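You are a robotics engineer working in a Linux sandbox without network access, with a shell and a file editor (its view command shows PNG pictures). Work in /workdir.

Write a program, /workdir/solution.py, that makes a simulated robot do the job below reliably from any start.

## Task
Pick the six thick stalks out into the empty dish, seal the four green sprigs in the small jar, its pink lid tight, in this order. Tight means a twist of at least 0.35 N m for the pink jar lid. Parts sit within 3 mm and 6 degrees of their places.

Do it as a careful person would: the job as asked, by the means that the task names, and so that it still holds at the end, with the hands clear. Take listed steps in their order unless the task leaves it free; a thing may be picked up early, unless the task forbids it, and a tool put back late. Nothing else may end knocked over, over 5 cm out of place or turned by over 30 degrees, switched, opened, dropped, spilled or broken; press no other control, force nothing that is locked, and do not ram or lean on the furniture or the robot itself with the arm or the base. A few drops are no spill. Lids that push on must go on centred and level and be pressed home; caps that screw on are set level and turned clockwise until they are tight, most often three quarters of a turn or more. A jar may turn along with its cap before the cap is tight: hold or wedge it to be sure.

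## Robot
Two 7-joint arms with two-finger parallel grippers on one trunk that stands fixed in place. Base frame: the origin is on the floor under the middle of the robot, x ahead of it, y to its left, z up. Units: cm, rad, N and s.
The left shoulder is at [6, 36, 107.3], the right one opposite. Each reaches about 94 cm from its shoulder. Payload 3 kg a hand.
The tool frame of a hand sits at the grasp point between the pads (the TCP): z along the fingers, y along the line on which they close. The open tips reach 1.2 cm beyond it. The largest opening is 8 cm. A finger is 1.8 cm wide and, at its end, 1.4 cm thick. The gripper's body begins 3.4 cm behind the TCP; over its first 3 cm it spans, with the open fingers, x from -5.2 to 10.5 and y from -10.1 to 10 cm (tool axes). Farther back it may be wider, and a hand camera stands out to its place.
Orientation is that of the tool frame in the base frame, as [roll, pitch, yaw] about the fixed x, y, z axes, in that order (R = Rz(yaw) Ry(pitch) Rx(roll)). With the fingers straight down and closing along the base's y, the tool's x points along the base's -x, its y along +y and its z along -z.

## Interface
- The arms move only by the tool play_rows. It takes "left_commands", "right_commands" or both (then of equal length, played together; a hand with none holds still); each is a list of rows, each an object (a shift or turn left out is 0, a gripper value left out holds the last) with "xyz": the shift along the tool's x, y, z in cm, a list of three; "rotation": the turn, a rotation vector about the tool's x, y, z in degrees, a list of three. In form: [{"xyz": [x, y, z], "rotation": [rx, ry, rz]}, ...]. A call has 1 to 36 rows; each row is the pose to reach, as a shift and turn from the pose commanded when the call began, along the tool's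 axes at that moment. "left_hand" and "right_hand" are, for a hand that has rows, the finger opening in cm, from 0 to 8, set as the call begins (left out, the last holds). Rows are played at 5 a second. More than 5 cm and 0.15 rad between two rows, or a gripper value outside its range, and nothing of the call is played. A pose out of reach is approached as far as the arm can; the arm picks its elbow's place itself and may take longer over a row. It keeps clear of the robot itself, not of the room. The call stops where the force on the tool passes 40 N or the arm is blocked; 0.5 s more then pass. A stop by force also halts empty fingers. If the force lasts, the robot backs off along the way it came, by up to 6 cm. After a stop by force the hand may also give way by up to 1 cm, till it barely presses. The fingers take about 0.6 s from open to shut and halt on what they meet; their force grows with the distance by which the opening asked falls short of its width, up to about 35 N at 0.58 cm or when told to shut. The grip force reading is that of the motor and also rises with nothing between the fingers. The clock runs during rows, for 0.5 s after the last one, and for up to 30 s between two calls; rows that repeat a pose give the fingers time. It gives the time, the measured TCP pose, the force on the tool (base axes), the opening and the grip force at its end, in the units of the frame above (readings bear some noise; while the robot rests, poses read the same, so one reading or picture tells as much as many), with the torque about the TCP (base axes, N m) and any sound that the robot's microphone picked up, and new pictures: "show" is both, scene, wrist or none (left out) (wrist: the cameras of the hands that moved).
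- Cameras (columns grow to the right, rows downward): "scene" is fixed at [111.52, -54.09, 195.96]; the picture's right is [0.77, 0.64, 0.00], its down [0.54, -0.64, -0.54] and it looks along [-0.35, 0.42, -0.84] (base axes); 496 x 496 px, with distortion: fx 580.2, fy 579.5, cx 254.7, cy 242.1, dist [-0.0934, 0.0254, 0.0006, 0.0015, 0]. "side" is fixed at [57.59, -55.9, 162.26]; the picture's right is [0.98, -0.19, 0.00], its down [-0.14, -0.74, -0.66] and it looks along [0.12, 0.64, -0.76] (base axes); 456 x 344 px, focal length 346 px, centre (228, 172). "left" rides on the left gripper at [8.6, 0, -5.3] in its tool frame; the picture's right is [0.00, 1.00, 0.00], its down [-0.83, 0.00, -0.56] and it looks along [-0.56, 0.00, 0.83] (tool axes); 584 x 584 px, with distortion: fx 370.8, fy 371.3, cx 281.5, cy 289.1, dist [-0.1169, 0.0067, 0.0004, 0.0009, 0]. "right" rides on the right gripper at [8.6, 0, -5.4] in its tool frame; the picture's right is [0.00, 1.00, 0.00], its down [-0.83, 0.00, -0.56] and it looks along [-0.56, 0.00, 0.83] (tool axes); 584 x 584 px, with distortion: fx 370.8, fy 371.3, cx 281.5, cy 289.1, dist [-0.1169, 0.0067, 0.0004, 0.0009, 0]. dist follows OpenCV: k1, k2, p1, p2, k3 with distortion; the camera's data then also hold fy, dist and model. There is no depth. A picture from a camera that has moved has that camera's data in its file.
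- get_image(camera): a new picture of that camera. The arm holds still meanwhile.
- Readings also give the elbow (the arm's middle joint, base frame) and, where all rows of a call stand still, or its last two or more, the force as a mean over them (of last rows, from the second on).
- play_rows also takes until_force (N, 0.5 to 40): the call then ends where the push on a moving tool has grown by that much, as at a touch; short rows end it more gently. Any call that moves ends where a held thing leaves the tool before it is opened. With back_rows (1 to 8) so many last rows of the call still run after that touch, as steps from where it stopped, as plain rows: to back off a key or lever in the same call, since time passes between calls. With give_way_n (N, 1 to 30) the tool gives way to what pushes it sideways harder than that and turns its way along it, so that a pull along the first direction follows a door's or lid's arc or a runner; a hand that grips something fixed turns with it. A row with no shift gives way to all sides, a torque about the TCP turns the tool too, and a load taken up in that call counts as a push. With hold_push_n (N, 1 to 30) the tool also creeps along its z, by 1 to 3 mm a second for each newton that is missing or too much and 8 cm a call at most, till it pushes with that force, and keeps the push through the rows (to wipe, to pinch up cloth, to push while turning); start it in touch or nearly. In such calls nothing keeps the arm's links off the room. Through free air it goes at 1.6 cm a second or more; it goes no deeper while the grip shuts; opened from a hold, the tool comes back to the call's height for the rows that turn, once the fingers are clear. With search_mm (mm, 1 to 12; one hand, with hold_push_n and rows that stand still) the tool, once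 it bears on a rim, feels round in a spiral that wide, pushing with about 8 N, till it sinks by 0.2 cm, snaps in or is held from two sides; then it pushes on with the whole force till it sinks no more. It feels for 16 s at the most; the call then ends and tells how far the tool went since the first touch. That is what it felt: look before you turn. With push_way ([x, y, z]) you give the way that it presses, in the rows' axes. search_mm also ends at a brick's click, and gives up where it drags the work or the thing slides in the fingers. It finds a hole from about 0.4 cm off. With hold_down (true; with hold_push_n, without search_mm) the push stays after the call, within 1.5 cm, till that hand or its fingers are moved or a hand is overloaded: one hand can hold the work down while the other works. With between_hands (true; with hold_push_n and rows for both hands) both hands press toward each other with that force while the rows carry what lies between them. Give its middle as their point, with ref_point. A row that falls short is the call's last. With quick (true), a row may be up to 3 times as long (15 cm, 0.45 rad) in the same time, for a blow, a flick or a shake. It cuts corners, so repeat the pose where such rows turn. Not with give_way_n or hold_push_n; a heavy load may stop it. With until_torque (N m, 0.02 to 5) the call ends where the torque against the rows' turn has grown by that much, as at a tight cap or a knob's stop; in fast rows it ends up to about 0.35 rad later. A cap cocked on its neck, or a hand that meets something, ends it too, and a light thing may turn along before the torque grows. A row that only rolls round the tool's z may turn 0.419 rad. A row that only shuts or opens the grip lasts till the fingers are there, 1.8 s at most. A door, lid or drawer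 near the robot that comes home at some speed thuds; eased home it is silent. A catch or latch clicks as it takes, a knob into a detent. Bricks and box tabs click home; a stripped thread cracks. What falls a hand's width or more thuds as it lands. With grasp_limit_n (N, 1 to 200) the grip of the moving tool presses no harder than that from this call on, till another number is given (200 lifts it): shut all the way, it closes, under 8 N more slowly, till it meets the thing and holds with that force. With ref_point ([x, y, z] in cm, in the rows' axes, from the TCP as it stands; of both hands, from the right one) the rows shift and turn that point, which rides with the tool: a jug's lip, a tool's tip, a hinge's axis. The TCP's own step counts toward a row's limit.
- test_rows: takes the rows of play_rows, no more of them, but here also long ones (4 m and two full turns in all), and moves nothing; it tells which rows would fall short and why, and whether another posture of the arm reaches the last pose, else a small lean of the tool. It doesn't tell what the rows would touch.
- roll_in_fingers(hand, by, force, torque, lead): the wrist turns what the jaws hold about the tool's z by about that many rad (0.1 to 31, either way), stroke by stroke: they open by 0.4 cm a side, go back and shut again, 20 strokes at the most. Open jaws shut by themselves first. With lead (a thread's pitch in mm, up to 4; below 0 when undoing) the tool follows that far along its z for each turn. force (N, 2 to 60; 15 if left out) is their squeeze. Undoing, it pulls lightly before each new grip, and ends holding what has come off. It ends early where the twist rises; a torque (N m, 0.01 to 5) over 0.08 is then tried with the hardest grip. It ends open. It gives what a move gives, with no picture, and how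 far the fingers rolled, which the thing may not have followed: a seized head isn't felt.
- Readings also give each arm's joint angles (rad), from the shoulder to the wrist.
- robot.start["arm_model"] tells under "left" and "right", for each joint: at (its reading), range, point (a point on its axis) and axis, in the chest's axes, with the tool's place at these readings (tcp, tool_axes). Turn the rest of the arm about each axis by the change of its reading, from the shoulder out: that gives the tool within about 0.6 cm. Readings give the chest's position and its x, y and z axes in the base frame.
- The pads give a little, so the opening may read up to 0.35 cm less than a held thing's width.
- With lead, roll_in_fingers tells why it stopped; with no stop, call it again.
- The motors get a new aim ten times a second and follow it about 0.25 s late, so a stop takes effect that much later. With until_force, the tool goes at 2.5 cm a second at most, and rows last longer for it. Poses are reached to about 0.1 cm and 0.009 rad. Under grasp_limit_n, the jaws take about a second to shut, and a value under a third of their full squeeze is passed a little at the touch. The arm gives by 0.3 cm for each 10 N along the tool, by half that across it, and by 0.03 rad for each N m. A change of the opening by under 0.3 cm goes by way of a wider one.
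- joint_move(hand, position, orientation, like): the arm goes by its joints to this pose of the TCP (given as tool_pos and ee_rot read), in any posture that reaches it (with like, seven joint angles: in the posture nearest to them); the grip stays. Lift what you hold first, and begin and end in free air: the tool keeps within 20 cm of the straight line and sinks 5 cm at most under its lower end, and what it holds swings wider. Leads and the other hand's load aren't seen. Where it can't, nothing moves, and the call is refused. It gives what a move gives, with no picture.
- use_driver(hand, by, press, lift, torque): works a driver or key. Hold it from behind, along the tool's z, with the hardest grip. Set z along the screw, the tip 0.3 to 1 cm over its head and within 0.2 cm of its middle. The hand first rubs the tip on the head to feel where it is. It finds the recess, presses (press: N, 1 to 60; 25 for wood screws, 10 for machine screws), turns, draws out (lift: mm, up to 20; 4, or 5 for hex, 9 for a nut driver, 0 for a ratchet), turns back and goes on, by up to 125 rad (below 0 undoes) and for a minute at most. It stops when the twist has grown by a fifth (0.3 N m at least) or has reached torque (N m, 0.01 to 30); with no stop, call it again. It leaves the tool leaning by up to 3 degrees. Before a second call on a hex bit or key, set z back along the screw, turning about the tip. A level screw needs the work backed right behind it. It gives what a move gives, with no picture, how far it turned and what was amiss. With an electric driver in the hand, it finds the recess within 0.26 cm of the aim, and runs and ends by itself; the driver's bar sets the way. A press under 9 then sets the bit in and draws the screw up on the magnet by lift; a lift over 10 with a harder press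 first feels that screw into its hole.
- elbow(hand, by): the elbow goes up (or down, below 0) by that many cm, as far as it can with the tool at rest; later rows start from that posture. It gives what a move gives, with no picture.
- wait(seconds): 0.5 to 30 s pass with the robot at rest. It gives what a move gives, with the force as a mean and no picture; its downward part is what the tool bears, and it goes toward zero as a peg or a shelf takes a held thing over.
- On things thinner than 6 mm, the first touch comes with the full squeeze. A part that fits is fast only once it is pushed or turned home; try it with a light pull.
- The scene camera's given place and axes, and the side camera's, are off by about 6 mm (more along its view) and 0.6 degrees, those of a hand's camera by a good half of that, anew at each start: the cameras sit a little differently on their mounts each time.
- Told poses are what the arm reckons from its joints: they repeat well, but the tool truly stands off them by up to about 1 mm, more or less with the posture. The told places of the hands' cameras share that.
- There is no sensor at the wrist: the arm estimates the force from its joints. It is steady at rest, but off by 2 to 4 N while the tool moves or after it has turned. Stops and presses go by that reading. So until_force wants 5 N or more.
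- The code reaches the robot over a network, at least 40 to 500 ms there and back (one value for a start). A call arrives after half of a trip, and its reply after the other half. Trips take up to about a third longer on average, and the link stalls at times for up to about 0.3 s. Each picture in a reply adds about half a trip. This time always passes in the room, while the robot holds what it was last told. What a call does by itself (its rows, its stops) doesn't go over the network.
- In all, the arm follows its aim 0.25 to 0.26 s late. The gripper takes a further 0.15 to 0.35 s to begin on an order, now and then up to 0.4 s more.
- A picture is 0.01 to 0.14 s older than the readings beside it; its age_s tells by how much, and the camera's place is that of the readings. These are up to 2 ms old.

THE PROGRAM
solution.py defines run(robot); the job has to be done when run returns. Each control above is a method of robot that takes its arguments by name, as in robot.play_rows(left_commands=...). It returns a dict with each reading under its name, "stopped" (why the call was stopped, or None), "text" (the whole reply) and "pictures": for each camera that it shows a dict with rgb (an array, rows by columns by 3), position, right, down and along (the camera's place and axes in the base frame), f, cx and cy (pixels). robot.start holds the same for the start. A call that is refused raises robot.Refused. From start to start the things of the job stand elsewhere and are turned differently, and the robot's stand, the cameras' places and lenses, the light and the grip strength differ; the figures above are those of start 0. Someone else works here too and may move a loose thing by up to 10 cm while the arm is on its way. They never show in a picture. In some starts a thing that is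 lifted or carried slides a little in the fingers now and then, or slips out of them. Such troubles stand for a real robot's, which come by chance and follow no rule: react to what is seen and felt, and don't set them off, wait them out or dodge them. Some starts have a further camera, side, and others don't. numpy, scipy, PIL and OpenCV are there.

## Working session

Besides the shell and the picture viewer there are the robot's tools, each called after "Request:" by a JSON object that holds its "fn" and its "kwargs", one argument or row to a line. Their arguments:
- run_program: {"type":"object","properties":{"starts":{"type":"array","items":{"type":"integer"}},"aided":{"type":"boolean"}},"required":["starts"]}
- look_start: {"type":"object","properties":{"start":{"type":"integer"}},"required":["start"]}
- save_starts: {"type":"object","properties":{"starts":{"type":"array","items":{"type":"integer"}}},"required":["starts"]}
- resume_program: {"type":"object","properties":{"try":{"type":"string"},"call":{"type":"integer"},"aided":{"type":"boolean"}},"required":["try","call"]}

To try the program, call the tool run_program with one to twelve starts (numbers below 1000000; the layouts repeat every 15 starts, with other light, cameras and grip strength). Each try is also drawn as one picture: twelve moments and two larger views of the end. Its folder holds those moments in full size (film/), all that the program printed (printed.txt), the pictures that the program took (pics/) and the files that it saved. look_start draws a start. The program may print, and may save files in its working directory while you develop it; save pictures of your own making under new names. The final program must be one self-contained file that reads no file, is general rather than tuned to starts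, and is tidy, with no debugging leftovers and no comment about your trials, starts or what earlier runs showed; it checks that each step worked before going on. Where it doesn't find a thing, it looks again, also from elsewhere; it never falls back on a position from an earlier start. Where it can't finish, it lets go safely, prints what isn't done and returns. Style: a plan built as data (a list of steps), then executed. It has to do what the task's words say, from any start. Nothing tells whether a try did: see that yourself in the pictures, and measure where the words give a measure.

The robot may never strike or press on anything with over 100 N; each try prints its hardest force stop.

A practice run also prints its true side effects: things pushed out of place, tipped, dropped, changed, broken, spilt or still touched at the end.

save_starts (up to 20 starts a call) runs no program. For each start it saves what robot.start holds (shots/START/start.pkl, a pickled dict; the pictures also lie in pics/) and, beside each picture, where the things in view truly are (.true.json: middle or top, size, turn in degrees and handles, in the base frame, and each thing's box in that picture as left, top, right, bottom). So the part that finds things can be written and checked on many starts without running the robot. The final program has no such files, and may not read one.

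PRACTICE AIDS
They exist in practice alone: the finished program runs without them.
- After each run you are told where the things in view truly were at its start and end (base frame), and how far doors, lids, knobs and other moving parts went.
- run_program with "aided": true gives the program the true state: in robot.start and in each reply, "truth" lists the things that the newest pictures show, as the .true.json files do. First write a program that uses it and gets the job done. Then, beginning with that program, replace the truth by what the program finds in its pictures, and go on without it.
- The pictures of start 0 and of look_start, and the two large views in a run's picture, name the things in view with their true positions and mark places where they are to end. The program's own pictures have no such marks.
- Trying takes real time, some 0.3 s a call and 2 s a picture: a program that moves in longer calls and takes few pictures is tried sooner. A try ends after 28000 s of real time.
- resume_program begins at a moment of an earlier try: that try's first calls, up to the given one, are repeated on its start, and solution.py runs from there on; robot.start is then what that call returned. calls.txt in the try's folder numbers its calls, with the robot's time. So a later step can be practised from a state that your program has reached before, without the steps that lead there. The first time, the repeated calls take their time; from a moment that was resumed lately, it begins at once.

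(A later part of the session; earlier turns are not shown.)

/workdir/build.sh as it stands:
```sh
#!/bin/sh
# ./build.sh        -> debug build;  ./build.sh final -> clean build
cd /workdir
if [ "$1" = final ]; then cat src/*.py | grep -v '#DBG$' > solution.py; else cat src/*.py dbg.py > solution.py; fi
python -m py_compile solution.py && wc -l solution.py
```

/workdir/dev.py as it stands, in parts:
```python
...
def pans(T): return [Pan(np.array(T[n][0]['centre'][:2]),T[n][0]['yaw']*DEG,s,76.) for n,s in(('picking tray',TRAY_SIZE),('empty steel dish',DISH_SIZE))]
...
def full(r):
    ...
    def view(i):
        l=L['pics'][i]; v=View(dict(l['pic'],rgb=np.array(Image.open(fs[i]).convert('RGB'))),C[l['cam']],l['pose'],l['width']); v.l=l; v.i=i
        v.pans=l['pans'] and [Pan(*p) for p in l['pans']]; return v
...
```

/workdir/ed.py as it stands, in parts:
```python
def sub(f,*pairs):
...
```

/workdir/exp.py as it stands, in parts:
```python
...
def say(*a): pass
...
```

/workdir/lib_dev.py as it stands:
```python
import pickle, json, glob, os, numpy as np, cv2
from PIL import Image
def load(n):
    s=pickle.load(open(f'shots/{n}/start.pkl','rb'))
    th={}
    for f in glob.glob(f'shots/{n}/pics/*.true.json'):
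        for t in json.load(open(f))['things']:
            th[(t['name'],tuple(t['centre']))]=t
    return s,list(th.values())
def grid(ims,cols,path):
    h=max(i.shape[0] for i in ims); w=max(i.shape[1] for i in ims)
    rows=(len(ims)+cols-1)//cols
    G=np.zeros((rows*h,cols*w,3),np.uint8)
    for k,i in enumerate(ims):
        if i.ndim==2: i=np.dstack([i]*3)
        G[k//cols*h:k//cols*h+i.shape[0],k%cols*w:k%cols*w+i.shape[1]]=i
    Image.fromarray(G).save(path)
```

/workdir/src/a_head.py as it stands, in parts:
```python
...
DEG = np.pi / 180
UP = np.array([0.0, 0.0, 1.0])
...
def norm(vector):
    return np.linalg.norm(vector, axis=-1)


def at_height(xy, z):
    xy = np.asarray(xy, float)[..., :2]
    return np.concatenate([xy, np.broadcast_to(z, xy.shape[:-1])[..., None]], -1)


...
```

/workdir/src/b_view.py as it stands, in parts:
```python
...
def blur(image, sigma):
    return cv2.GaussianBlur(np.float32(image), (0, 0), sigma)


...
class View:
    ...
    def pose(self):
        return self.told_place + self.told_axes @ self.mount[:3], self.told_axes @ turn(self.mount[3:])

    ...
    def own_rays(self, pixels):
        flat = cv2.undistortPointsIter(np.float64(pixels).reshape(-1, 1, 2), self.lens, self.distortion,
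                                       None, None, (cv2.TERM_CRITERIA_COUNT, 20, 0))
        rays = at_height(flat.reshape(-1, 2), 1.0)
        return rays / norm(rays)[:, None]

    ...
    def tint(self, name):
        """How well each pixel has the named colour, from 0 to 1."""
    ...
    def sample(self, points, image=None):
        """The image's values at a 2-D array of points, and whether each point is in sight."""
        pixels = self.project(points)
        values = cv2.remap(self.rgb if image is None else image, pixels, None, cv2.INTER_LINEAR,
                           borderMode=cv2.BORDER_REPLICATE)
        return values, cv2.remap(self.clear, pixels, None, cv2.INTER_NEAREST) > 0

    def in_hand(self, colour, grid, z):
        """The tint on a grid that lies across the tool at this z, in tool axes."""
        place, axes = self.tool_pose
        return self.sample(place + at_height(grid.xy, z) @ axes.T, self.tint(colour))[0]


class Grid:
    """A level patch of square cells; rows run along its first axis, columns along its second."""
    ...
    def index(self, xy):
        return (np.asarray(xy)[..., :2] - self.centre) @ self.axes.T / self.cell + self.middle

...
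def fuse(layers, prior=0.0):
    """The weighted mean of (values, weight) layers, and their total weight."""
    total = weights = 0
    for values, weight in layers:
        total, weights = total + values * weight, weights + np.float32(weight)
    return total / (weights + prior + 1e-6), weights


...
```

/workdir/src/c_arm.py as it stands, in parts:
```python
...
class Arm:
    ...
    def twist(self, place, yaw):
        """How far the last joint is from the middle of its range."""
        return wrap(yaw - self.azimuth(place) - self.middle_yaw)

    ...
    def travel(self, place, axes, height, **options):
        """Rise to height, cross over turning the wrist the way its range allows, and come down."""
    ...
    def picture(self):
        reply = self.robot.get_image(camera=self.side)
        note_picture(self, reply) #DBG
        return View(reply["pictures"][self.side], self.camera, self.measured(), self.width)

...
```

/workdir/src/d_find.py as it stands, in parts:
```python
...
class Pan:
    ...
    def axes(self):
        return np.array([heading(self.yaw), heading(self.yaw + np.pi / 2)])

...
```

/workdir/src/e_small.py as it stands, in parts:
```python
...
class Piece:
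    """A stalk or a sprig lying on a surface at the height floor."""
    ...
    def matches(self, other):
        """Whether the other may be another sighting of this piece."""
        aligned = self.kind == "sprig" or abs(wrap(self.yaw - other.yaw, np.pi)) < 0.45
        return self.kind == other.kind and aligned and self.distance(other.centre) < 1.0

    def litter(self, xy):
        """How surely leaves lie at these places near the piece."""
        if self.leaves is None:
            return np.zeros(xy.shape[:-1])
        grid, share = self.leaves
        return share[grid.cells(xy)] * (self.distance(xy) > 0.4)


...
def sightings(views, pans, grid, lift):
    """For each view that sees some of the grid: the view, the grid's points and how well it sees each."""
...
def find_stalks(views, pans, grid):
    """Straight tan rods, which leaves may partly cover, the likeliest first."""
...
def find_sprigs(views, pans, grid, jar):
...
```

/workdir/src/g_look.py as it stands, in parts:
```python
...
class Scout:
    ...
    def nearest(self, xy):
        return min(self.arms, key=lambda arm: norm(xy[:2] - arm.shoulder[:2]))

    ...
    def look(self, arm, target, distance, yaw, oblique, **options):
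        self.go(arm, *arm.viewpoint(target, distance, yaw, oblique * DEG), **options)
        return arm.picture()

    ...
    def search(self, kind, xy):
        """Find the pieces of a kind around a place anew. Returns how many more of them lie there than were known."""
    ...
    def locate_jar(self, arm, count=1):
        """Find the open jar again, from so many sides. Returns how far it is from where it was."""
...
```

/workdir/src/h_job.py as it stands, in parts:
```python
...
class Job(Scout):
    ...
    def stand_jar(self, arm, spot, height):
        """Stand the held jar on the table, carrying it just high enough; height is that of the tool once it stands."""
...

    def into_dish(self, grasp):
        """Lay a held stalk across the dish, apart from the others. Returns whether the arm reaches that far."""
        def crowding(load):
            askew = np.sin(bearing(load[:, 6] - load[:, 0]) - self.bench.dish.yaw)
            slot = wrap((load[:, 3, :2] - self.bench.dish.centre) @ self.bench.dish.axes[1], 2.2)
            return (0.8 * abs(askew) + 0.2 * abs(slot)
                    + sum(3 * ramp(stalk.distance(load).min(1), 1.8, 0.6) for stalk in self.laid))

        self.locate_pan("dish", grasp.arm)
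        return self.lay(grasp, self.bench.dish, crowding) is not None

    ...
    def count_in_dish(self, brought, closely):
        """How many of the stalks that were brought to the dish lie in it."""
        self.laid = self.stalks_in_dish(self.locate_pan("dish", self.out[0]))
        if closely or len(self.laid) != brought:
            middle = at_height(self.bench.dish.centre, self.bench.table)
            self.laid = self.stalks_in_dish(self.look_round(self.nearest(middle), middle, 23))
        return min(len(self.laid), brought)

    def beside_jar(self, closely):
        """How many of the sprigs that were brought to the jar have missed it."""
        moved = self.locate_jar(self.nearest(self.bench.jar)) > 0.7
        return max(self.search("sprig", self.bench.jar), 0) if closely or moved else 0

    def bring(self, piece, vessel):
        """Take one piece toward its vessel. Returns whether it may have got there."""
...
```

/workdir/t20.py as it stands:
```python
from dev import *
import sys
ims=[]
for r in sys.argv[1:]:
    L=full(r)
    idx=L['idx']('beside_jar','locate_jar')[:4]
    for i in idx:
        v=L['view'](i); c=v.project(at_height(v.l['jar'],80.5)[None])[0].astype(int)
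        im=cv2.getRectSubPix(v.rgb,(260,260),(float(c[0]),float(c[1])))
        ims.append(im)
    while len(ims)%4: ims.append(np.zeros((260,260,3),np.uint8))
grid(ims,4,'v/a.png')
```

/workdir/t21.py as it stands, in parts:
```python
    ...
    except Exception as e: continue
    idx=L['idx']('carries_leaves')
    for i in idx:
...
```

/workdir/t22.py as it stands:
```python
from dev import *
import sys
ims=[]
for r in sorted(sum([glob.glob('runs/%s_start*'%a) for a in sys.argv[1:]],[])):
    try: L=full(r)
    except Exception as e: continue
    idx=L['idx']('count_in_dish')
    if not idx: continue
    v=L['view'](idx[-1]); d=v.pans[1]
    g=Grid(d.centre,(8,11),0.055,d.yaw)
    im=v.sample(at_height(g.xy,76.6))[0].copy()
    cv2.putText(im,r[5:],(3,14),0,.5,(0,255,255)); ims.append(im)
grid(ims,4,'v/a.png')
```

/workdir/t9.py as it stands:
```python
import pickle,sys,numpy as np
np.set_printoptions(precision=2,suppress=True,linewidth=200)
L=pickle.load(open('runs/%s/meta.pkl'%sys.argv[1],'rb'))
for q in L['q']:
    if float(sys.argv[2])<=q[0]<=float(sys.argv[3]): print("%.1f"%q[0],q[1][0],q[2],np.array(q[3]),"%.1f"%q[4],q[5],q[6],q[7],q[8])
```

View /workdir/v/a.png

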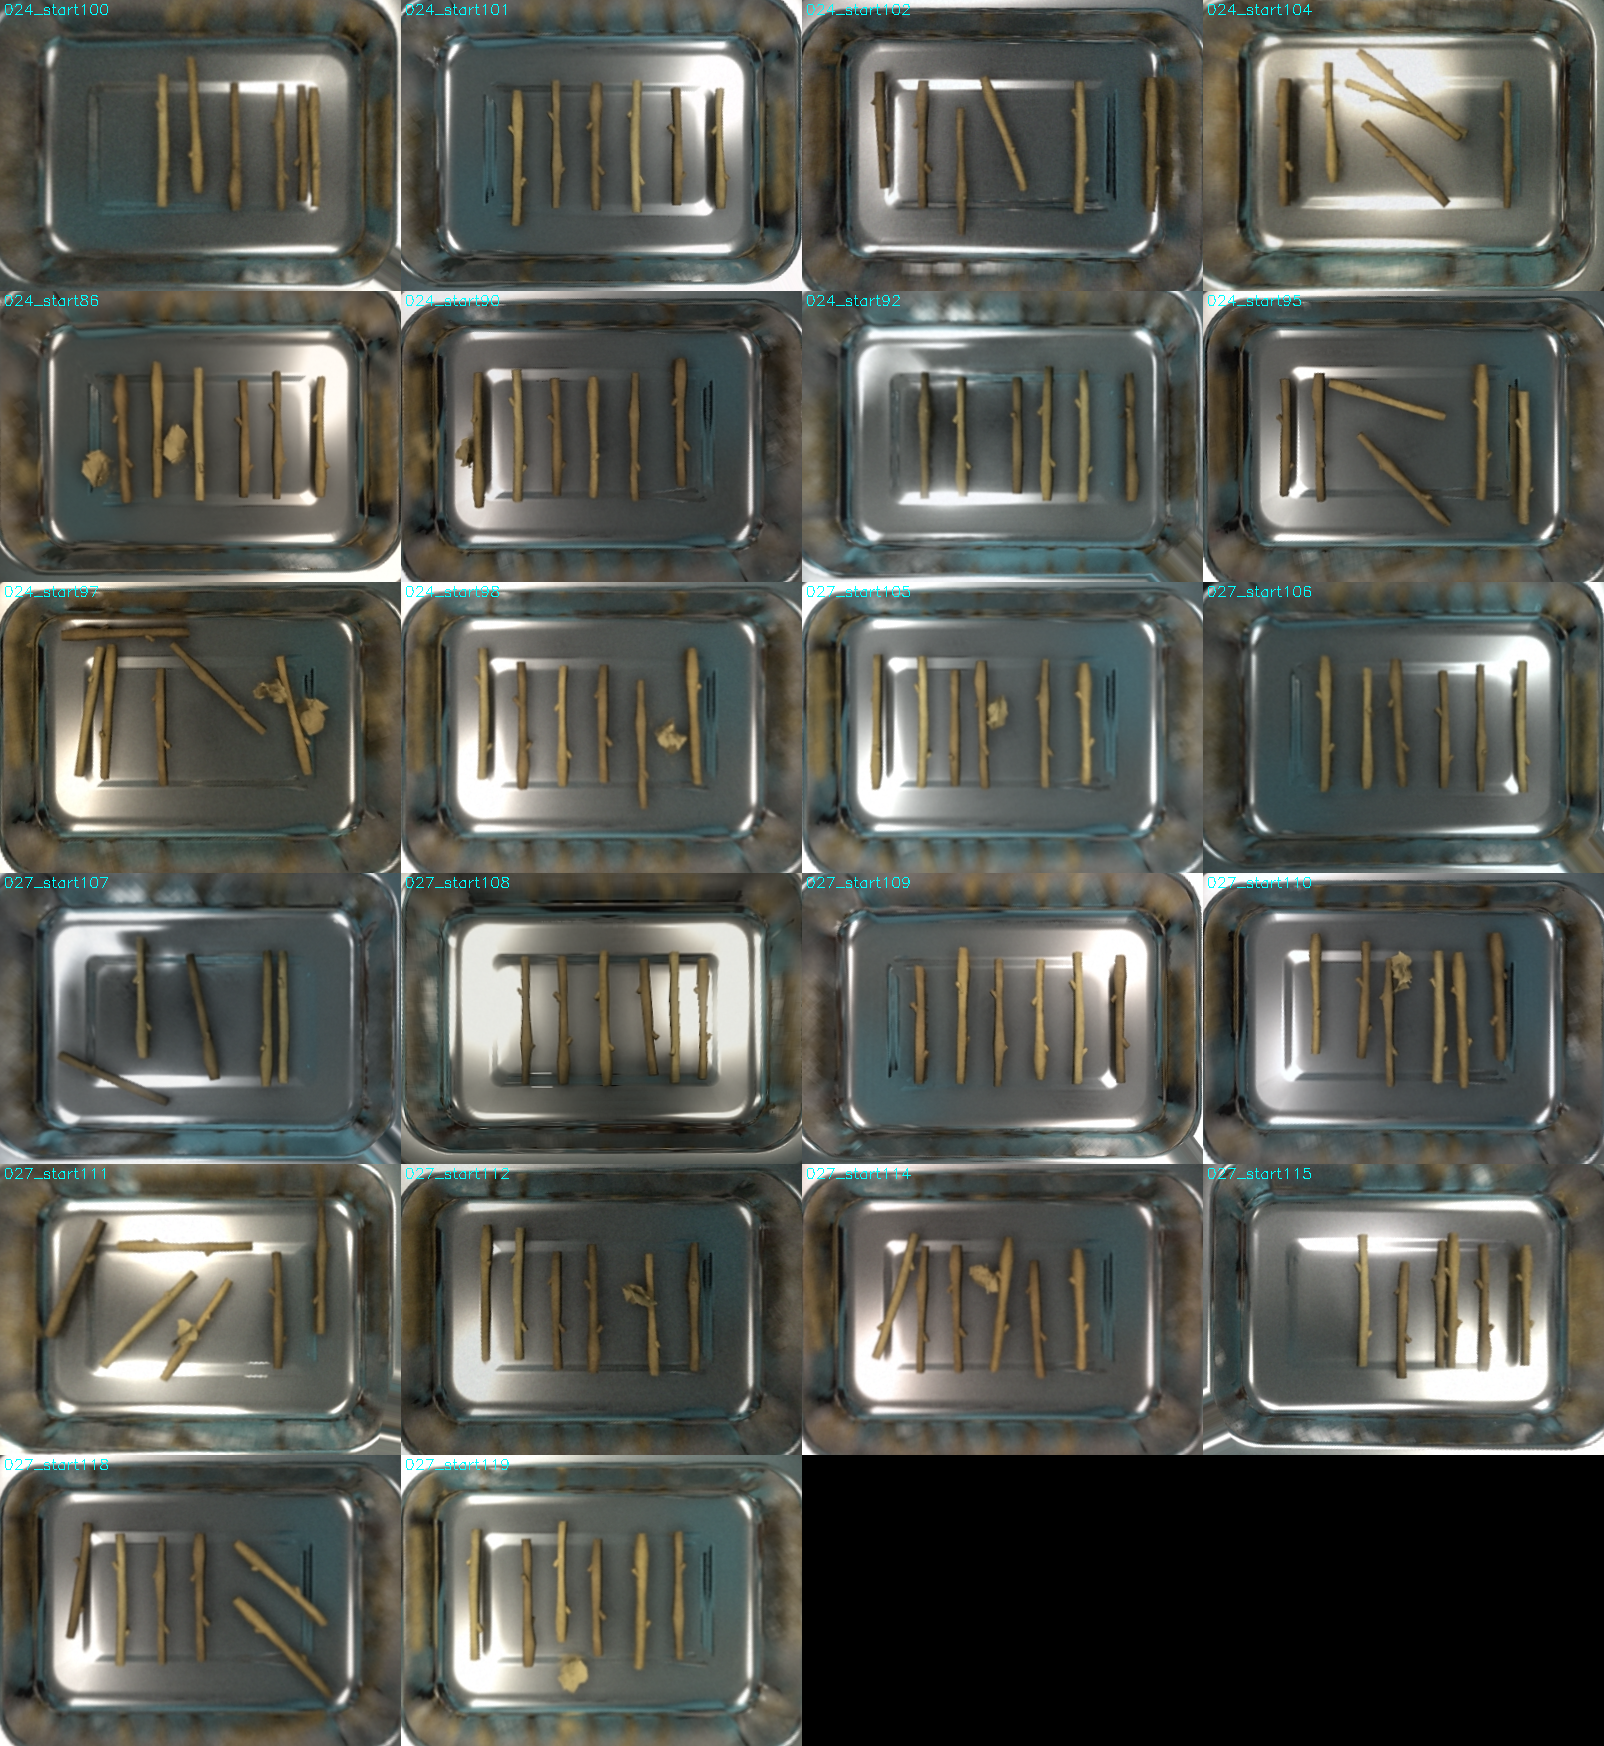

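```bash
cd /workdir && cat > t23.py <<'E'
from dev import *
import dev,sys
dev.say=lambda *a:None
g=Grid((1, 0), (2.5, 1.5), 0.04)
def area(t): return ndimage.binary_opening((t > 0.3) & (abs(g.xy[..., 1]) > 0.4), iterations=3).sum()*g.cell**2
def dish_leaves(v):
    d=v.pans[1]; G=Grid(d.centre,(5.6,8.4),0.06,d.yaw)
    t=v.sample(at_height(G.xy,76.6),v.tint('tan'))[0]>0.5
    k=np.uint8(norm(Grid((0,0),.5,.06).xy)<.5)
    return cv2.morphologyEx(np.uint8(t),cv2.MORPH_OPEN,k).sum()*.0036
rows=[]
for r in sorted(glob.glob('runs/02[47]_start*')):
    L=full(r); P=L['pics']; prev=0
    for s in L['sight']:
        i=s['views'][-1]
        if P[i]['tags'][0]!='pick' or i+1>=len(P) or 'carries_leaves' not in P[i+1]['tags']: continue
        p=Piece(*s['piece']); V=[L['view'](k) for k in s['views']]; v=V[-1]
        G=Grid(p.centre,7,0.06,p.yaw)
        tan=fuse((w.sample(pts,w.tint('tan'))[0],wt) for w,pts,wt in sightings(V[:-6],v.pans,G,0.3))[0]
        F=find_stalks(V,v.pans,G) if p.kind=='stalk' else find_sprigs(V,v.pans,G,None)
        F=[f for f in F if p.matches(f)]
        p=replace(F[0] if F else p,leaves=(G,tan))
        pl,ax=v.tool_pose; pl=pl-UP*(4+p.width)
        sw=np.array(list(itertools.product(np.linspace(-.9,.9,13),np.linspace(-1,1,31)*(v.opening/2+.2),[1.0])))
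        lit=p.litter(pl+sw@ax.T).mean()
        a=area(np.minimum(*[L['view'](k).in_hand('tan',g,.8) for k in (i+1,i+2)]))
        nxt=[k for k in range(i+2,min(i+7,len(P))) if 'count_in_dish' in P[k]['tags']]
        bef=[k for k in range(i+2,min(i+7,len(P))) if 'into_dish' in P[k]['tags']]
        im=V[0].sample(at_height(Grid(pl,3.2,.04,p.yaw).xy,76.6))[0].copy()
        GG=Grid(pl,3.2,.04,p.yaw); c=GG.index(pl+sw[[0,30,-1,-31]]@ax.T)[:,::-1]; cv2.polylines(im,[np.int32(c)],True,(255,0,0))
        d=dish_leaves(L['view'](nxt[0]))-dish_leaves(L['view'](bef[0])) if nxt and bef else np.nan
        cv2.putText(im,'%s %.2f a%.1f d%.1f'%(r[14:],lit,a,d),(1,10),0,.4,(0,255,255))
        rows.append((p.kind,lit,a,d,r[14:],im))
rows.sort(key=lambda x:x[:2])
pickle.dump(rows,open('v/lit.pkl','wb'))
grid([x[-1] for x in rows],11,'v/a.png')
E
time python t23.py
```

```text
real	0m44.950s
user	0m43.209s
sys	0m4.009s
```

View /workdir/v/a.png

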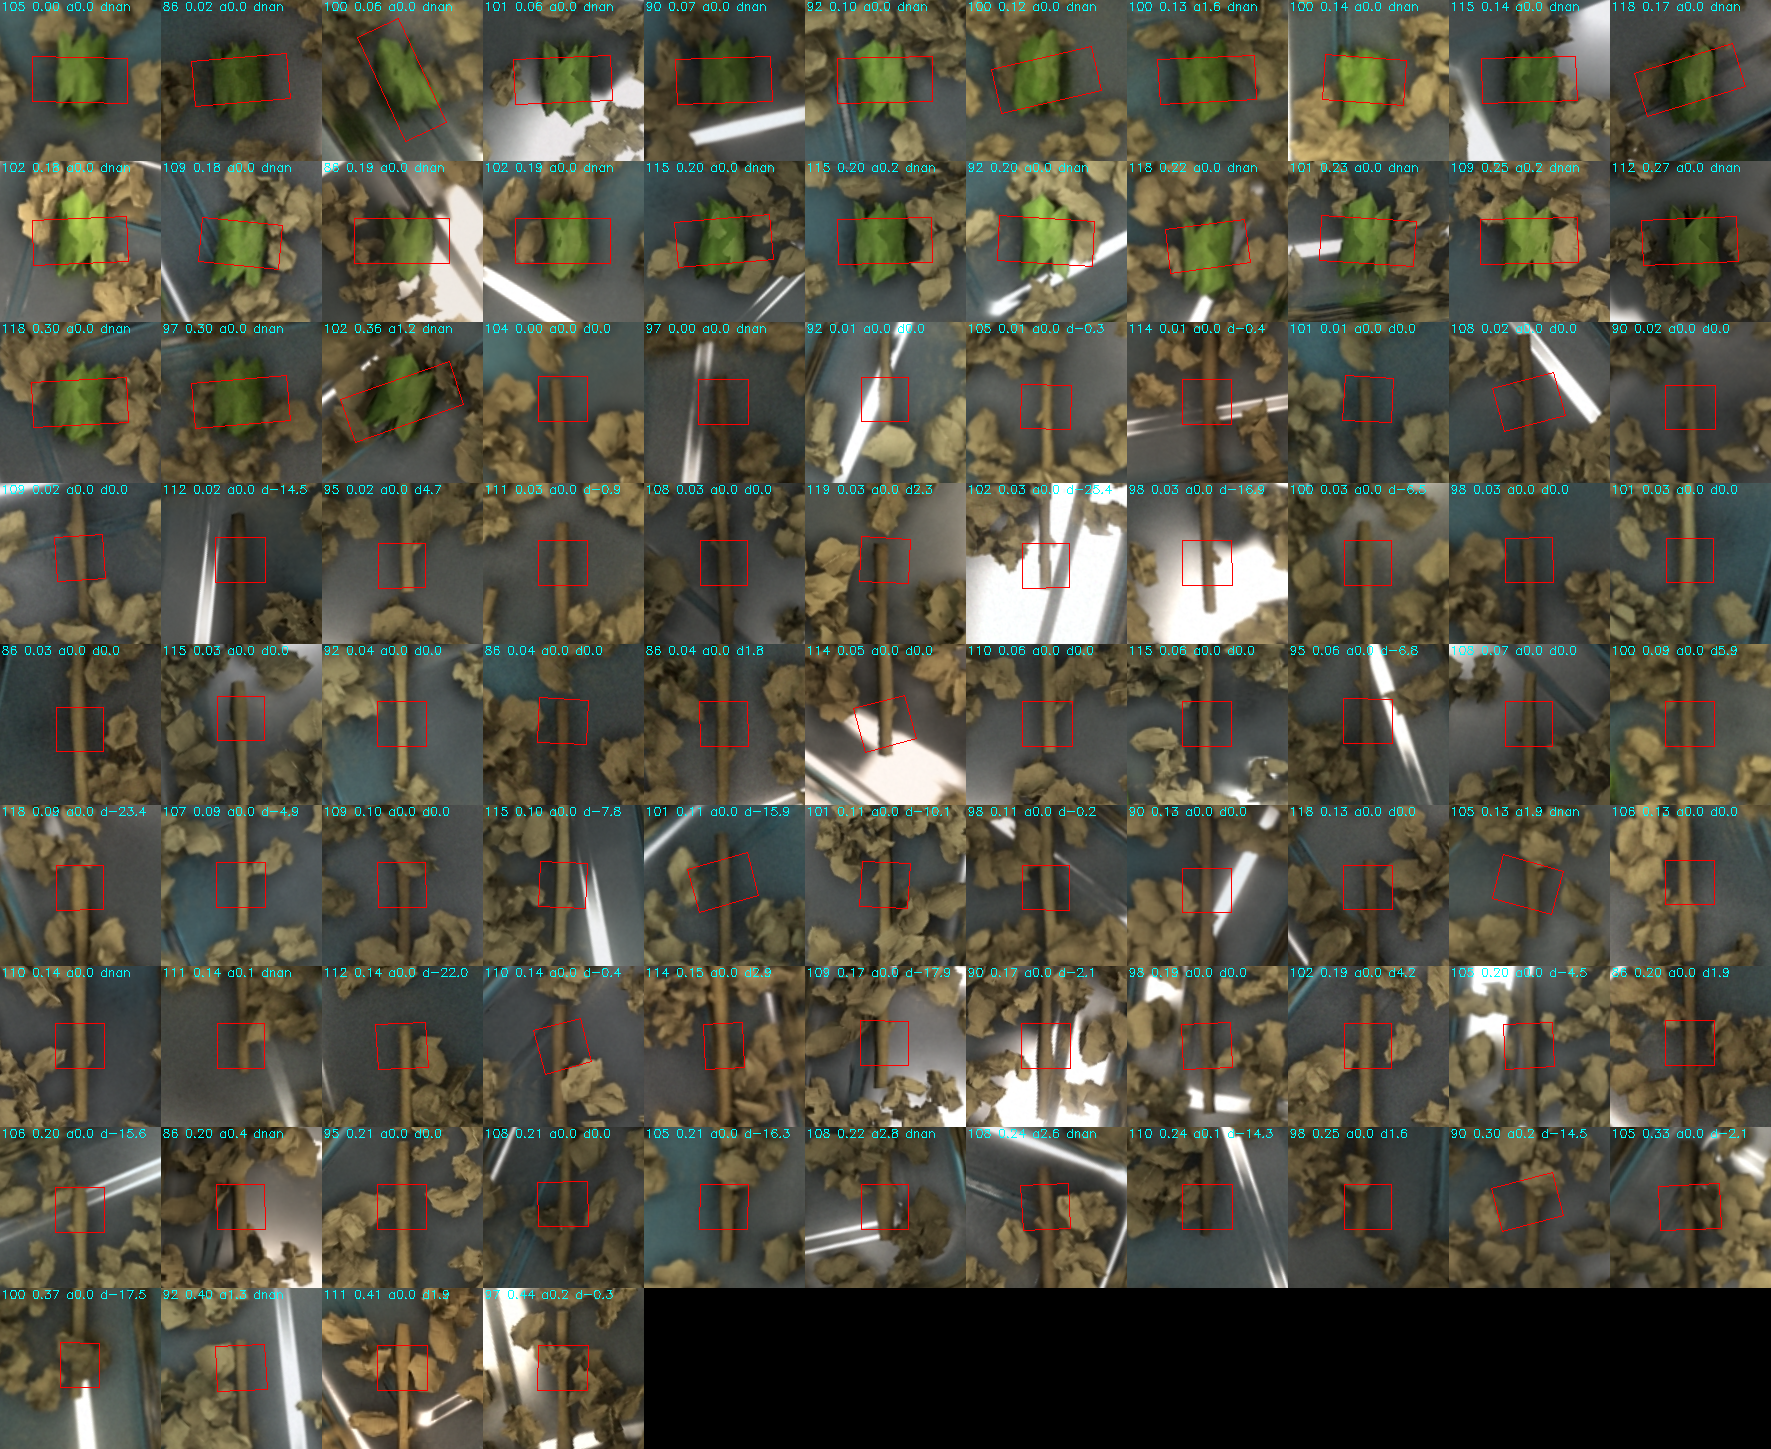

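```bash
cd /workdir && cat t17.py; python t17.py 02; python t9.py 027_start109 785 800; cat ed.py
```

```text
import glob,re,sys,pickle,numpy as np
np.set_printoptions(precision=1,suppress=True)
for f in sorted(sum([glob.glob('runs/%s*/log.txt'%p) for p in sys.argv[1:]],[])):
    lines=open(f).read().split('\n')
    for i,l in enumerate(lines):
        if 'SETBACK' in l and ('slipped' in l or 'left the' in l):
            pc=[x for x in lines[:i] if 'sight' in x][-1].split()[2]; w=[x for x in lines[:i] if 'width' in x][-1].split()[0]
            Q=pickle.load(open(f[:-7]+'meta.pkl','rb'))['q']; t=int(l[:4]); q=[q for q in Q if q[0]<t+1 and q[8]!='let_go'][-1]
            s=[x for x in lines[i:] if 'search' in x][0]
            print(f[5:-8],pc.split('(')[0],'dt',t-int(w),'at',q[2],q[7],q[8],re.sub(r'\([^)]*\)','',s)[5:110])
022_start78 st0.98@54.4,5.2 dt 3 at [57.5 -3.5 92.9] travel go search [57.49 -3.5 ] 2 st1.00@55.3,-2.9 st0.44@67.8,0.4 st0.19@67.5,-0.1 st0.16@67.6,1.0
022_start78 st0.84@73.2,13.2 dt 3 at [72.5 15.2 90.1] travel go search [72.5  15.21] 1 st0.72@72.0,11.9 st0.35@72.9,20.7 st0.26@73.6,20.4 st0.14@72.6,13.1 st0.10@64.0,19
022_start86 st0.86@66.3,5.0 dt 4 at [68.4  3.6 90.3] travel go search [68.42  3.61] 1 st0.81@74.9,11.1 st0.72@66.4,15.0 st0.65@70.1,4.1 st0.42@73.3,-2.4 st0.24@74.9,8.3
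022_start86 st0.65@66.2,15.0 dt 4 at [67.4 16.1 90. ] travel go search [82.31  6.18] 1 st0.97@82.2,7.0 st0.09@73.3,2.7
022_start87 st0.87@71.0,-3.4 dt 8 at [ 72.8 -10.7  94.8] travel go search [ 72.83 -10.68] 1 st0.78@72.4,-5.0 st0.08@72.4,-5.6
022_start89 st0.96@81.9,16.3 dt 9 at [ 64.5 -19.1  94.9] travel go search [ 64.4  -19.17] 0 
024_start100 sp0.90@73.5,17.3 dt 5 at [78.2 16.  91.8] travel go search [78.2 16. ] 1 sp0.89@78.7,15.0
024_start104 st1.00@83.0,15.5 dt 3 at [81.4 13.1 89.5] travel go search [81.43 13.12] 1 st0.98@82.1,6.9 st0.98@83.8,15.5 st0.08@72.9,5.9
024_start90 st0.64@67.4,13.5 dt 107 at [67.6 13.4 78.3] grip pick search [67.59 13.34] 1 st0.83@74.2,12.0 st0.72@67.2,13.9 st0.26@67.2,15.4 st0.16@73.7,8.1 st0.12@65.0,10.
024_start95 st0.97@79.4,28.5 dt 10 at [ 67.1 -19.4  94. ] travel go search [ 67.06 -19.43] 0 
024_start97 st0.75@62.7,3.0 dt 9 at [ 71.2 -25.4  97.2] travel go search [ 71.27 -25.37] 0 
027_start107 st0.95@51.1,26.1 dt 7 at [70.6 18.9 91.8] travel go search [70.59 18.94] 0 
027_start107 st0.94@45.4,45.0 dt 181 at [43.8 46.6 77.8] grip pick search [43.88 43.33] 0 st0.11@45.5,50.0 st0.06@50.4,47.2 st0.06@50.0,42.4
027_start109 sp0.92@82.6,15.1 dt 5 at [66.5 36.7 92.9] travel go search [66.48 36.69] 0 
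027_start110 st0.91@54.7,12.8 dt 3 at [59.9 -6.  93.8] travel go search [59.91 -6.  ] 0 st0.70@65.8,1.0 st0.15@70.9,-4.8 st0.13@66.4,0.5
027_start110 st0.88@68.9,-1.0 dt 17 at [ 73.5 -22.5  79.8] move lower search [ 73.54 -22.49] 0 
027_start111 st0.97@83.2,11.6 dt 4 at [79.2  4.4 91.5] travel go search [79.15  4.43] 2 st0.96@84.4,3.5 st0.52@72.4,-4.5 st0.16@72.4,-4.3
027_start111 st0.43@72.3,-4.6 dt 8 at [ 72.2 -14.8  95.7] travel go search [ 72.22 -14.8 ] 0 st0.06@64.6,-5.3
027_start112 st0.45@63.7,-2.6 dt 2 at [64.2 -0.4 82.7] move pick search [63.29 -2.63] 1 st0.68@64.3,-3.9 st0.20@64.8,-3.9 st0.08@65.4,-3.9 st0.06@72.4,-4.4 st0.06@65.6,-5
027_start115 st0.98@86.3,12.8 dt 107 at [87.2 13.6 78.1] grip pick search [87.14 13.51] 1 st0.97@86.3,13.1
785.8 l [82.7  15.21 77.86] [-0.15  1.35  0.78  0.92 -0.7   1.03 -0.02] 2.1 [-1.6, -1.7, 2.0] 4.03 move feel_down
786.7 l [82.7  15.21 77.86] [-0.15  1.35  0.79  0.92 -0.7   1.03 -0.02] 2.1 [-1.8, -1.6, 2.1] 4.03 move pick
790.4 l [82.71 15.21 77.88] [-0.15  1.35  0.78  0.92 -0.7   1.03 -0.02] 2.1 [-1.6, -1.5, 0.6] 2.41 grip pick
792.1 l [82.7  15.27 82.95] [-0.18  1.25  0.8   0.98 -0.67  1.08 -0.01] 2.6 [1.0, -0.8, -2.1] 2.41 move pick
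795.0 l [66.48 36.69 92.92] [-0.9   0.61  0.99  1.93 -0.62  0.99 -0.07] 19.0 [0.1, -1.5, -1.3] 1.42 travel go
796.0 l [66.58 36.52 92.96] [-0.9   0.61  0.99  1.93 -0.62  1.   -0.07] 19.0 [-0.5, -1.5, -2.5] 0.0 move let_go
799.9 l [66.91 37.96 94.61] [-0.74  0.45  0.73  1.93 -0.18  0.92  1.38] 18.3 [-1.9, -2.8, -0.5] 0.0 travel go
def sub(f,*pairs):
    f='/workdir/'+(f if '.' in f else __import__('glob').glob('src/'+f+'*')[0]); s=open(f).read()
    for a,b in zip(pairs[::2],pairs[1::2]):
        if isinstance(a,tuple):
            i=s.index(a[0]); j=s.index(a[1],i+1) if a[1] else len(s); s=s[:i]+b+s[j:]
        else:
            assert s.count(a)==1,(s.count(a),a); s=s.replace(a,b)
    open(f,'w').write(s)
```

```bash
cd /workdir && cat > t24.py <<'E'
from dev import *
import dev
pos=[];neg=[]
for r in sorted(glob.glob('runs/02[247]_start*')):
    L=full(r); P=L['pics']
    idx=[i for i in L['idx']('locate_jar') if 'look_round' not in P[i]['tags']]
    for a,b in zip(idx,idx[1:]):
        if P[a]['cam']!=P[b]['cam'] or norm(P[a]['pose'][0]-P[b]['pose'][0])>.5 or abs(P[a]['pose'][1]-P[b]['pose'][1]).max()>.05: continue
        V=[L['view'](a),L['view'](b)]
        g=Grid(P[b]['jar'],3,0.06); pts=at_height(g.xy,78)
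        green=np.max([v.sample(pts,v.tint('green'))[0] for v in V],0)
        light=[v.sample(pts,v.light)[0] for v in V]
        ch=ndimage.binary_opening((green>.5)&(abs(light[0]-light[1])>.2),iterations=1).sum()*g.cell**2
        (pos if 'beside_jar' in P[b]['tags'] and 'into_jar' in P[a]['tags'] else neg).append(round(ch,2))
print(sorted(pos)); print(sorted(neg))
E
time python t24.py | sed 's/np.float64//g; s/[()]//g'
```

```text
[1.1, 1.76, 2.35, 2.83, 3.21, 3.48, 3.51, 3.82, 4.12, 4.21, 4.38, 5.2, 5.2, 5.21, 5.29, 5.35, 5.75, 5.82, 5.85, 5.87, 6.07, 6.39, 7.59]
[0.0, 0.0, 0.0, 0.0, 0.0, 0.0, 0.0, 0.0, 0.0, 0.0, 0.0, 0.0, 0.0, 0.0, 0.0, 0.0, 0.0, 0.0, 0.0, 0.0, 0.02, 0.02, 0.02, 0.02, 0.02, 0.04, 0.05, 0.06, 0.06, 0.08, 0.17, 0.19, 0.44, 0.77]
real	0m5.596s
user	0m5.306s
sys	0m0.324s
```

```bash
cd /workdir && cat > t24.py <<'E'
from dev import *
import dev
pos=[];neg=[];ims=[]
for r in sorted(glob.glob('runs/02[247]_start*')):
    L=full(r); P=L['pics']
    idx=[i for i in L['idx']('locate_jar') if 'look_round' not in P[i]['tags']]
    for a,b in zip(idx,idx[1:]):
        if P[a]['cam']!=P[b]['cam'] or norm(P[a]['pose'][0]-P[b]['pose'][0])>.5 or abs(P[a]['pose'][1]-P[b]['pose'][1]).max()>.05: continue
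        V=[L['view'](a),L['view'](b)]
        g=Grid(P[b]['jar'],3,0.06); pts=at_height(g.xy,78.5)
        green=np.max([v.sample(pts,v.tint('green'))[0] for v in V],0)
        col=[np.log(blur(v.sample(pts)[0],1)+10) for v in V]
        ch=ndimage.binary_opening((green>.3)&(abs(col[0]-col[1]).max(-1)>.2),iterations=2).sum()*g.cell**2
        p='beside_jar' in P[b]['tags'] and 'into_jar' in P[a]['tags']
        (pos if p else neg).append(round(ch,2))
        if p and ch<4 or not p and ch>.05:
            im=cv2.resize(np.hstack([v.sample(pts)[0] for v in V]),None,fx=2,fy=2); cv2.putText(im,'%s %d %.2f %.2f'%(r[14:],p,ch,norm(P[a]['pose'][0]-P[b]['pose'][0])),(1,10),0,.4,(0,255,255)); ims.append(im)
print(sorted(pos)); print(sorted(neg)); grid(ims,3,'v/a.png')
E
time python t24.py | sed 's/np.float64//g; s/[()]//g'
```

```text
[3.52, 4.15, 4.16, 4.33, 4.4, 4.44, 4.45, 4.56, 5.13, 5.26, 5.34, 5.76, 5.89, 6.09, 6.29, 7.24, 7.41, 7.58, 8.01, 8.2, 8.57, 8.6, 9.45]
[0.0, 0.0, 0.0, 0.0, 0.0, 0.0, 0.0, 0.0, 0.0, 0.0, 0.0, 0.0, 0.0, 0.0, 0.0, 0.0, 0.0, 0.0, 0.0, 0.0, 0.0, 0.0, 0.0, 0.0, 0.0, 0.0, 0.0, 0.0, 0.0, 0.0, 0.0, 0.06, 0.11, 0.55]
real	0m5.972s
user	0m5.847s
sys	0m0.306s
```

View /workdir/v/a.png

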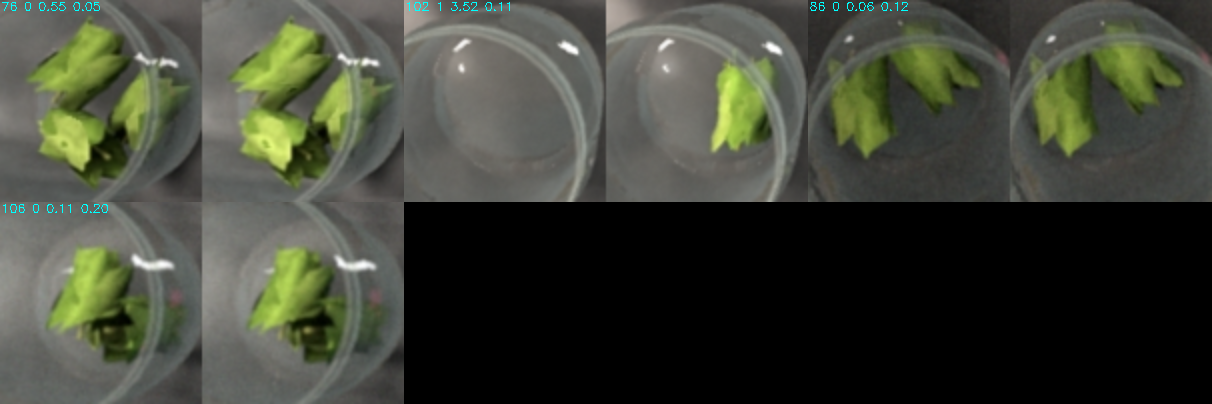

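```bash
cd /workdir && cat exp.py t19.py; python - <<'E'
import pickle,glob,collections
C=collections.Counter()
for r in glob.glob('runs/02[247]_start*'):
    for q in pickle.load(open(r+'/meta.pkl','rb'))['q']:
        if 0.05<q[6]<0.9: C[q[6]]+=1
print(sorted(C.items()))
E
cat runs/028_start37/printed.txt | head -50
```

```text
np.set_printoptions(precision=2,suppress=True)
def say(*a): pass
def note_reply(a): pass
CONF=[(12,15,0),(12,15,2.5),(12,15,-2.5),(18,15,5),(18,15,-5),(24,15,5),(24,15,-5),(12,30,0),(18,30,0),(12,45,0),(0,30,0),(6,30,0),(12,0,2.5),(24,0,5),(0,0,7)]
MODES=[(.07,0),(.07,.33),(-.05,0),(-.05,.33)]
def run(robot):
    arm=Arm(robot,"left"); home=np.array([67.,46.]); rng=np.random.default_rng(); res=[]
    def find(c):
        arm.travel(at_height(c,88),attitude(arm.yaw),84,opening=3)
        for _ in range(3):
            ts=[t for t in robot.get_image(camera="left")["truth"] if t["name"]=="thick stalk" and norm(c-t["centre"][:2])<14]
            if ts: break
            arm.move(arm.place+4*UP)
        t=min(ts,key=lambda t:norm(c-t["centre"][:2])); assert t["centre"][2]<78,"lodged"
        return Piece("stalk",np.array(t["centre"][:2]),t["yaw"]*DEG,76.,1,7)
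    pad = np.array(list(itertools.product(np.linspace(-0.9, 0.9, 19), [0], np.linspace(-0.6, 1.2, 19))))
    def take(p,pitch,skew,roll,dz,ask):
        angle=abs(skew)*DEG; opening=1.55/np.cos(angle)+1.9*np.tan(angle)
        axes=min(tilted(p.yaw/DEG+skew+np.array([0,180]),[pitch],[roll])[0],key=lambda a:abs(arm.twist(p.centre,yaw_and_lean(a)[0])))
        pads=pad@axes.T; b=abs(pads[:,2]-pads[:,2].min()-.22)<.12
        spot=p.centre+rng.uniform(-2.4,2.4)*heading(p.yaw)+rng.uniform(-.15,.15)*heading(p.yaw+np.pi/2)
        place=at_height(spot-pads[b,:2].mean(0),76-(gripper_points(opening)@axes[2]).min())
        arm.travel(place+2*UP,axes,83,opening=opening); lv=arm.feel_down(place,.5)
        arm.move(at_height(arm.place,place[2]+lv+dz)); z0=arm.measured()[0][2]
        try: arm.follow([(arm.place,axes)]*8,opening=ask,grasp_limit_n=10)
        except Failed as e: return "F" if "limit" in str(e) else "T",0
        w=arm.width; up=arm.measured()[0][2]-z0; s=arm.place
        if w<.45: return "x",up
        try:
            arm.move(s+4*UP,step=1); e=s+at_height(home-p.centre,.3); arm.travel(e,axes,82,step=2)
        except Failed: return "d",up
        w=arm.width; arm.release(1.6)
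        return ("." if w>.45 else "d"),up
    p=find(np.array([66.3,41.2])); import pickle
    try:
      for c in CONF:
        for m in MODES:
            sg=rng.choice([-1,1]); r=take(p,c[0],sg*c[1],sg*c[2],*m); res.append((c,m,*r)); p=find(home if r[0]=="." else p.centre)
    finally: pickle.dump(res,open("res.pkl","wb"))
import pickle,glob,sys,collections
R=collections.defaultdict(lambda:collections.defaultdict(str))
for f in sorted(glob.glob('runs/%s*/res.pkl'%sys.argv[1])):
    for c,m,r,up in pickle.load(open(f,'rb')): R[c][m]+=r if r!='.' or up<.1 else '^'
for i,(c,d) in enumerate(R.items()):
    if not i: print(*d)
    print('%-16s'%(c,),*d.values())
[(0.07, 12), (0.08, 7), (0.1, 7), (0.11, 8), (0.13, 5), (0.14, 1), (0.16, 1), (0.46, 37), (0.47, 5), (0.48, 57), (0.49, 19), (0.5, 14), (0.51, 33), (0.52, 80), (0.53, 208), (0.54, 52), (0.55, 64), (0.56, 190), (0.57, 81), (0.58, 24), (0.59, 71), (0.6, 139), (0.61, 37)]
Traceback (most recent call last):
  File "solution.py", line 1060, in run
    sg=rng.choice([-1,1]); r=take(p,c[0],sg*c[1],sg*c[2],*m); res.append((c,m,*r)); p=find(home if r[0]=="." else p.centre)
                                                                                      ~~~~^^^^^^^^^^^^^^^^^^^^^^^^^^^^^^^^^
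  File "solution.py", line 1036, in find
    t=min(ts,key=lambda t:norm(c-t["centre"][:2])); assert t["centre"][2]<78,"lodged"
ValueError: min() iterable argument is empty
```

```bash
cd /workdir && cp -r src src_027
python - <<'E'
from ed import sub
sub('c',
'    YAW_SPAN, MOST_SLACK = 142 * DEG, 44\n','    YAW_SPAN, MOST_SLACK = 142 * DEG, 44\n    NEARLY_SHUT, THINNEST_LOAD = 0.28, 0.37\n',
'(self.width < 0.25 or','(self.width < self.THINNEST_LOAD or',
'* 8, opening=0, grasp_limit_n=force)','* 8, opening=self.NEARLY_SHUT, grasp_limit_n=force)',
'self.width > 0.25,','self.width > self.THINNEST_LOAD,',
'step=4.0, swing=0.14, opening=None, **options):','step=4.0, opening=None, **options):',
'        path, place, axes = [], self.place, self.axes\n','        path, place, axes = [], self.place, self.axes\n        step, swing = (min(step, 2.5), 0.11) if self.holding else (step, 0.14)\n',
)
sub('f',
'550 / max','500 / max',
'''    """A pose of the tool; load holds points along the piece's axis, in tool axes, once it is held."""''',
'''    """A pose of the tool, points along the held piece in tool axes, and the share of leaves between the fingers."""''',
'    load: np.ndarray = None\n','    load: np.ndarray = None\n    litter: float = 0.0\n',
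'''    return min(found, key=lambda grasp: grasp.cost)
''','''    best = min(found, key=lambda grasp: grasp.cost)
    between = at_height(Grid((0, 0), (0.9, best.opening / 2 + 0.2), 0.1).xy, 1.0)
    return replace(best, litter=piece.litter(best.place + between @ best.axes.T).mean())
''')
sub('e',
'def find_lid(','''def green_change(before, after, xy, z):
    """The area around a place in which something green has come or shifted between two views from one pose."""
    grid = Grid(xy, 3, 0.06)
    points = at_height(grid.xy, z)
    green = np.max([view.sample(points, view.tint("green"))[0] for view in (before, after)], 0)
    old, new = (np.log(blur(view.sample(points)[0], 1) + 10) for view in (before, after))
    return ndimage.binary_opening((green > 0.3) & (abs(new - old).max(-1) > 0.2), iterations=2).sum() * grid.cell ** 2


def find_lid(''')
sub('g',
'self.bench, self.surveys = None, 0','self.bench, self.jar_view, self.surveys = None, None, 0',
'''                bench.jar = found
''','''                bench.jar, self.jar_view = found, (arm, views[0])
''',
('    def carries_leaves(',None),'''    def jar_gained(self, arm, before, closely):
        """Whether a sprig has come into the jar since the arm took that view of it, and not to lie beside it."""
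        bench = self.bench
        self.go(arm, *before.tool_pose)
        change = green_change(before, arm.picture(), bench.jar, bench.table + 2.5)
        moved = self.locate_jar(arm) > 0.7
        say("  jar change", change, moved) #DBG
        if change > 1.2 and not (closely or moved):
            return True
        return self.search("sprig", bench.jar) < 1 and (change > 1.2 or moved)

    def carries_leaves(self, arm, kind):
        """Whether tan shows beside the held piece against two parts of the table beyond the tray."""
        tray, grid = self.bench.tray, Grid((1, 0), (2.5, 1.5), 0.04)
        views = [self.look(arm, at_height(tray.centre + np.dot((6, left), tray.axes), tray.top), 18, tray.yaw, 32)
                 for left in (-3, 3)]
        tan = np.min([view.in_hand("tan", grid, 0.8) for view in views], 0)
        leaves = ndimage.binary_opening((tan > 0.3) & (abs(grid.xy[..., 1]) > 0.4), iterations=3)
        say("  leaves", leaves.sum() * grid.cell ** 2) #DBG
        return leaves.sum() * grid.cell ** 2 > (0.22 if kind == "stalk" else 0.04)
''')
sub('h',
'arm.travel(place + 12 * UP, axes, place[2] + 12, step=2.5)','arm.travel(place + 12 * UP, axes, place[2] + 12)',
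'pose.axes, above, step=2.5)','pose.axes, above)',
'arm.twist(place, arm.yaw))), step=2.5)','arm.twist(place, arm.yaw))))',
'height + 6, step=2.5)','height + 6)',
'height + 6), step=2.5)','height + 6))',
'''        self.stand_jar(arm, spot, height)

''','''        self.stand_jar(arm, spot, height)
        self.locate_jar(arm)

''',
'(level or 0) + 0.07))','(level or 0) - 0.05))',
'say("  width", width)','say("  width", width, "litter", grasp.litter)',
('    def beside_jar(','    def bring('),'',
'''            if not (among_leaves and self.carries_leaves(grasp.arm)) and deliver(grasp):
''','''            leafy = among_leaves and (grasp.litter > 0.13 or self.carries_leaves(grasp.arm, piece.kind))
            if not leafy and deliver(grasp):
''',
'< (18 if piece.kind == "stalk" else 7)','< 18',
'''                    done = self.count_in_dish(brought, last) if kind == "stalk" else done + 1 - self.beside_jar(last)
''','''                    done = (self.count_in_dish(brought, last) if kind == "stalk"
                            else done + self.jar_gained(*jar_view, last))
''',
'                    brought += unchecked\n','                    brought, jar_view = brought + unchecked, self.jar_view\n',
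'bench, unchecked, known_misses = self.bench, False, len(self.misses)','bench, unchecked, jar_view, known_misses = self.bench, False, None, len(self.misses)',
'''    # ---- the lid
''','''    def look_into_jar(self):
        self.locate_jar(self.nearest(self.bench.jar))

    # ---- the lid
''',
'''    ("put the four''','''    ("look into the empty jar", Job.look_into_jar, {}, 2),
    ("put the four''')
E
grep -n "swing" src/*.py; ./build.sh; cat t7b.py
```

```text
src/c_arm.py:81:        step, swing = (min(step, 2.5), 0.11) if self.holding else (step, 0.14)
src/c_arm.py:84:            count = int(np.ceil(max(norm(goal - place) / step, norm(spin) / swing, 1e-6)))
src/h_job.py:284:        swing = abs(arm.twist(places, yaw_and_lean(axes)[0]) - arm.twist(arm.place, arm.yaw))
src/h_job.py:285:        pose = best_pose([arm], places, axes, arm.width + 1, abs(pitch) / 10 + 0.1 * swing)
1854 solution.py
from t7 import *
import dev
dev.say=lambda *a:None
for k,d in benches().items():
    if str(k) not in sys.argv[1:]: continue
    for p0 in job(d).bench.pieces:
        j=job(d); b=j.bench; far=(p0.centre-b.tray.centre)@b.tray.axes[0]>11.3
        b.pieces=[q for q in b.pieces if norm(q.centre-p0.centre)>.1 and (p0.kind=='stalk' or q.kind=='sprig') and not (far and q.kind==p0.kind and (q.centre-b.tray.centre)@b.tray.axes[0]<11.3)]
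        p=replace(p0); acts=[]
        def slide(n,s): acts.append((n,s)); j.place_pan(n,replace(getattr(b,n),centre=getattr(b,n).centre+s)); j.slid[n]=j.slid[n]+s
        def mj(a): acts.append(('jar',)); b.jar=np.array([40.,90])
        def drag(p,s): q=plan_drag(b,p,s,j.arms)[0]; acts.append(('rake' if q.opening else 'press',s,np.round(q.axes[2,:2]/DEG))); p.centre=p.centre+s
        def pd(o,g): acts.append(('clear',o.kind)); b.pieces.remove(o)
        j.slide=slide; j.set_jar_aside=mj; j.drag=drag; j.put_down=pd; j.pick=lambda *a:0
        for bear in (1.7,2.6,3.6,np.inf):
            g=plan_grasp(b,p,j.arms,lambda a:0)
            if g.cost<=bear or not j.make_room(p,g.cost,lambda a:0): break
        s=g.arm.slack(g.place,g.axes)
        if g.cost>1.7: print(k,p.kind,p0.centre,round(p.yaw/DEG),g.dbg,'s%.1f'%s,*[x for a in acts for x in a],flush=True)
```

```bash
cd /workdir && (python t7b.py 0 1 2 3 4 5 6 7 > v/p1.txt 2>&1 & python t7b.py 8 9 10 11 12 13 14 > v/p2.txt 2>&1; wait); cat v/p1.txt v/p2.txt
```

```text
Traceback (most recent call last):
  File "/workdir/t7b.py", line 19, in <module>
    if g.cost>1.7: print(k,p.kind,p0.centre,round(p.yaw/DEG),g.dbg,'s%.1f'%s,*[x for a in acts for x in a],flush=True)
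                                                             ^^^^^
AttributeError: 'Grasp' object has no attribute 'dbg'
Traceback (most recent call last):
  File "/workdir/t7b.py", line 19, in <module>
    if g.cost>1.7: print(k,p.kind,p0.centre,round(p.yaw/DEG),g.dbg,'s%.1f'%s,*[x for a in acts for x in a],flush=True)
                                                             ^^^^^
AttributeError: 'Grasp' object has no attribute 'dbg'
```

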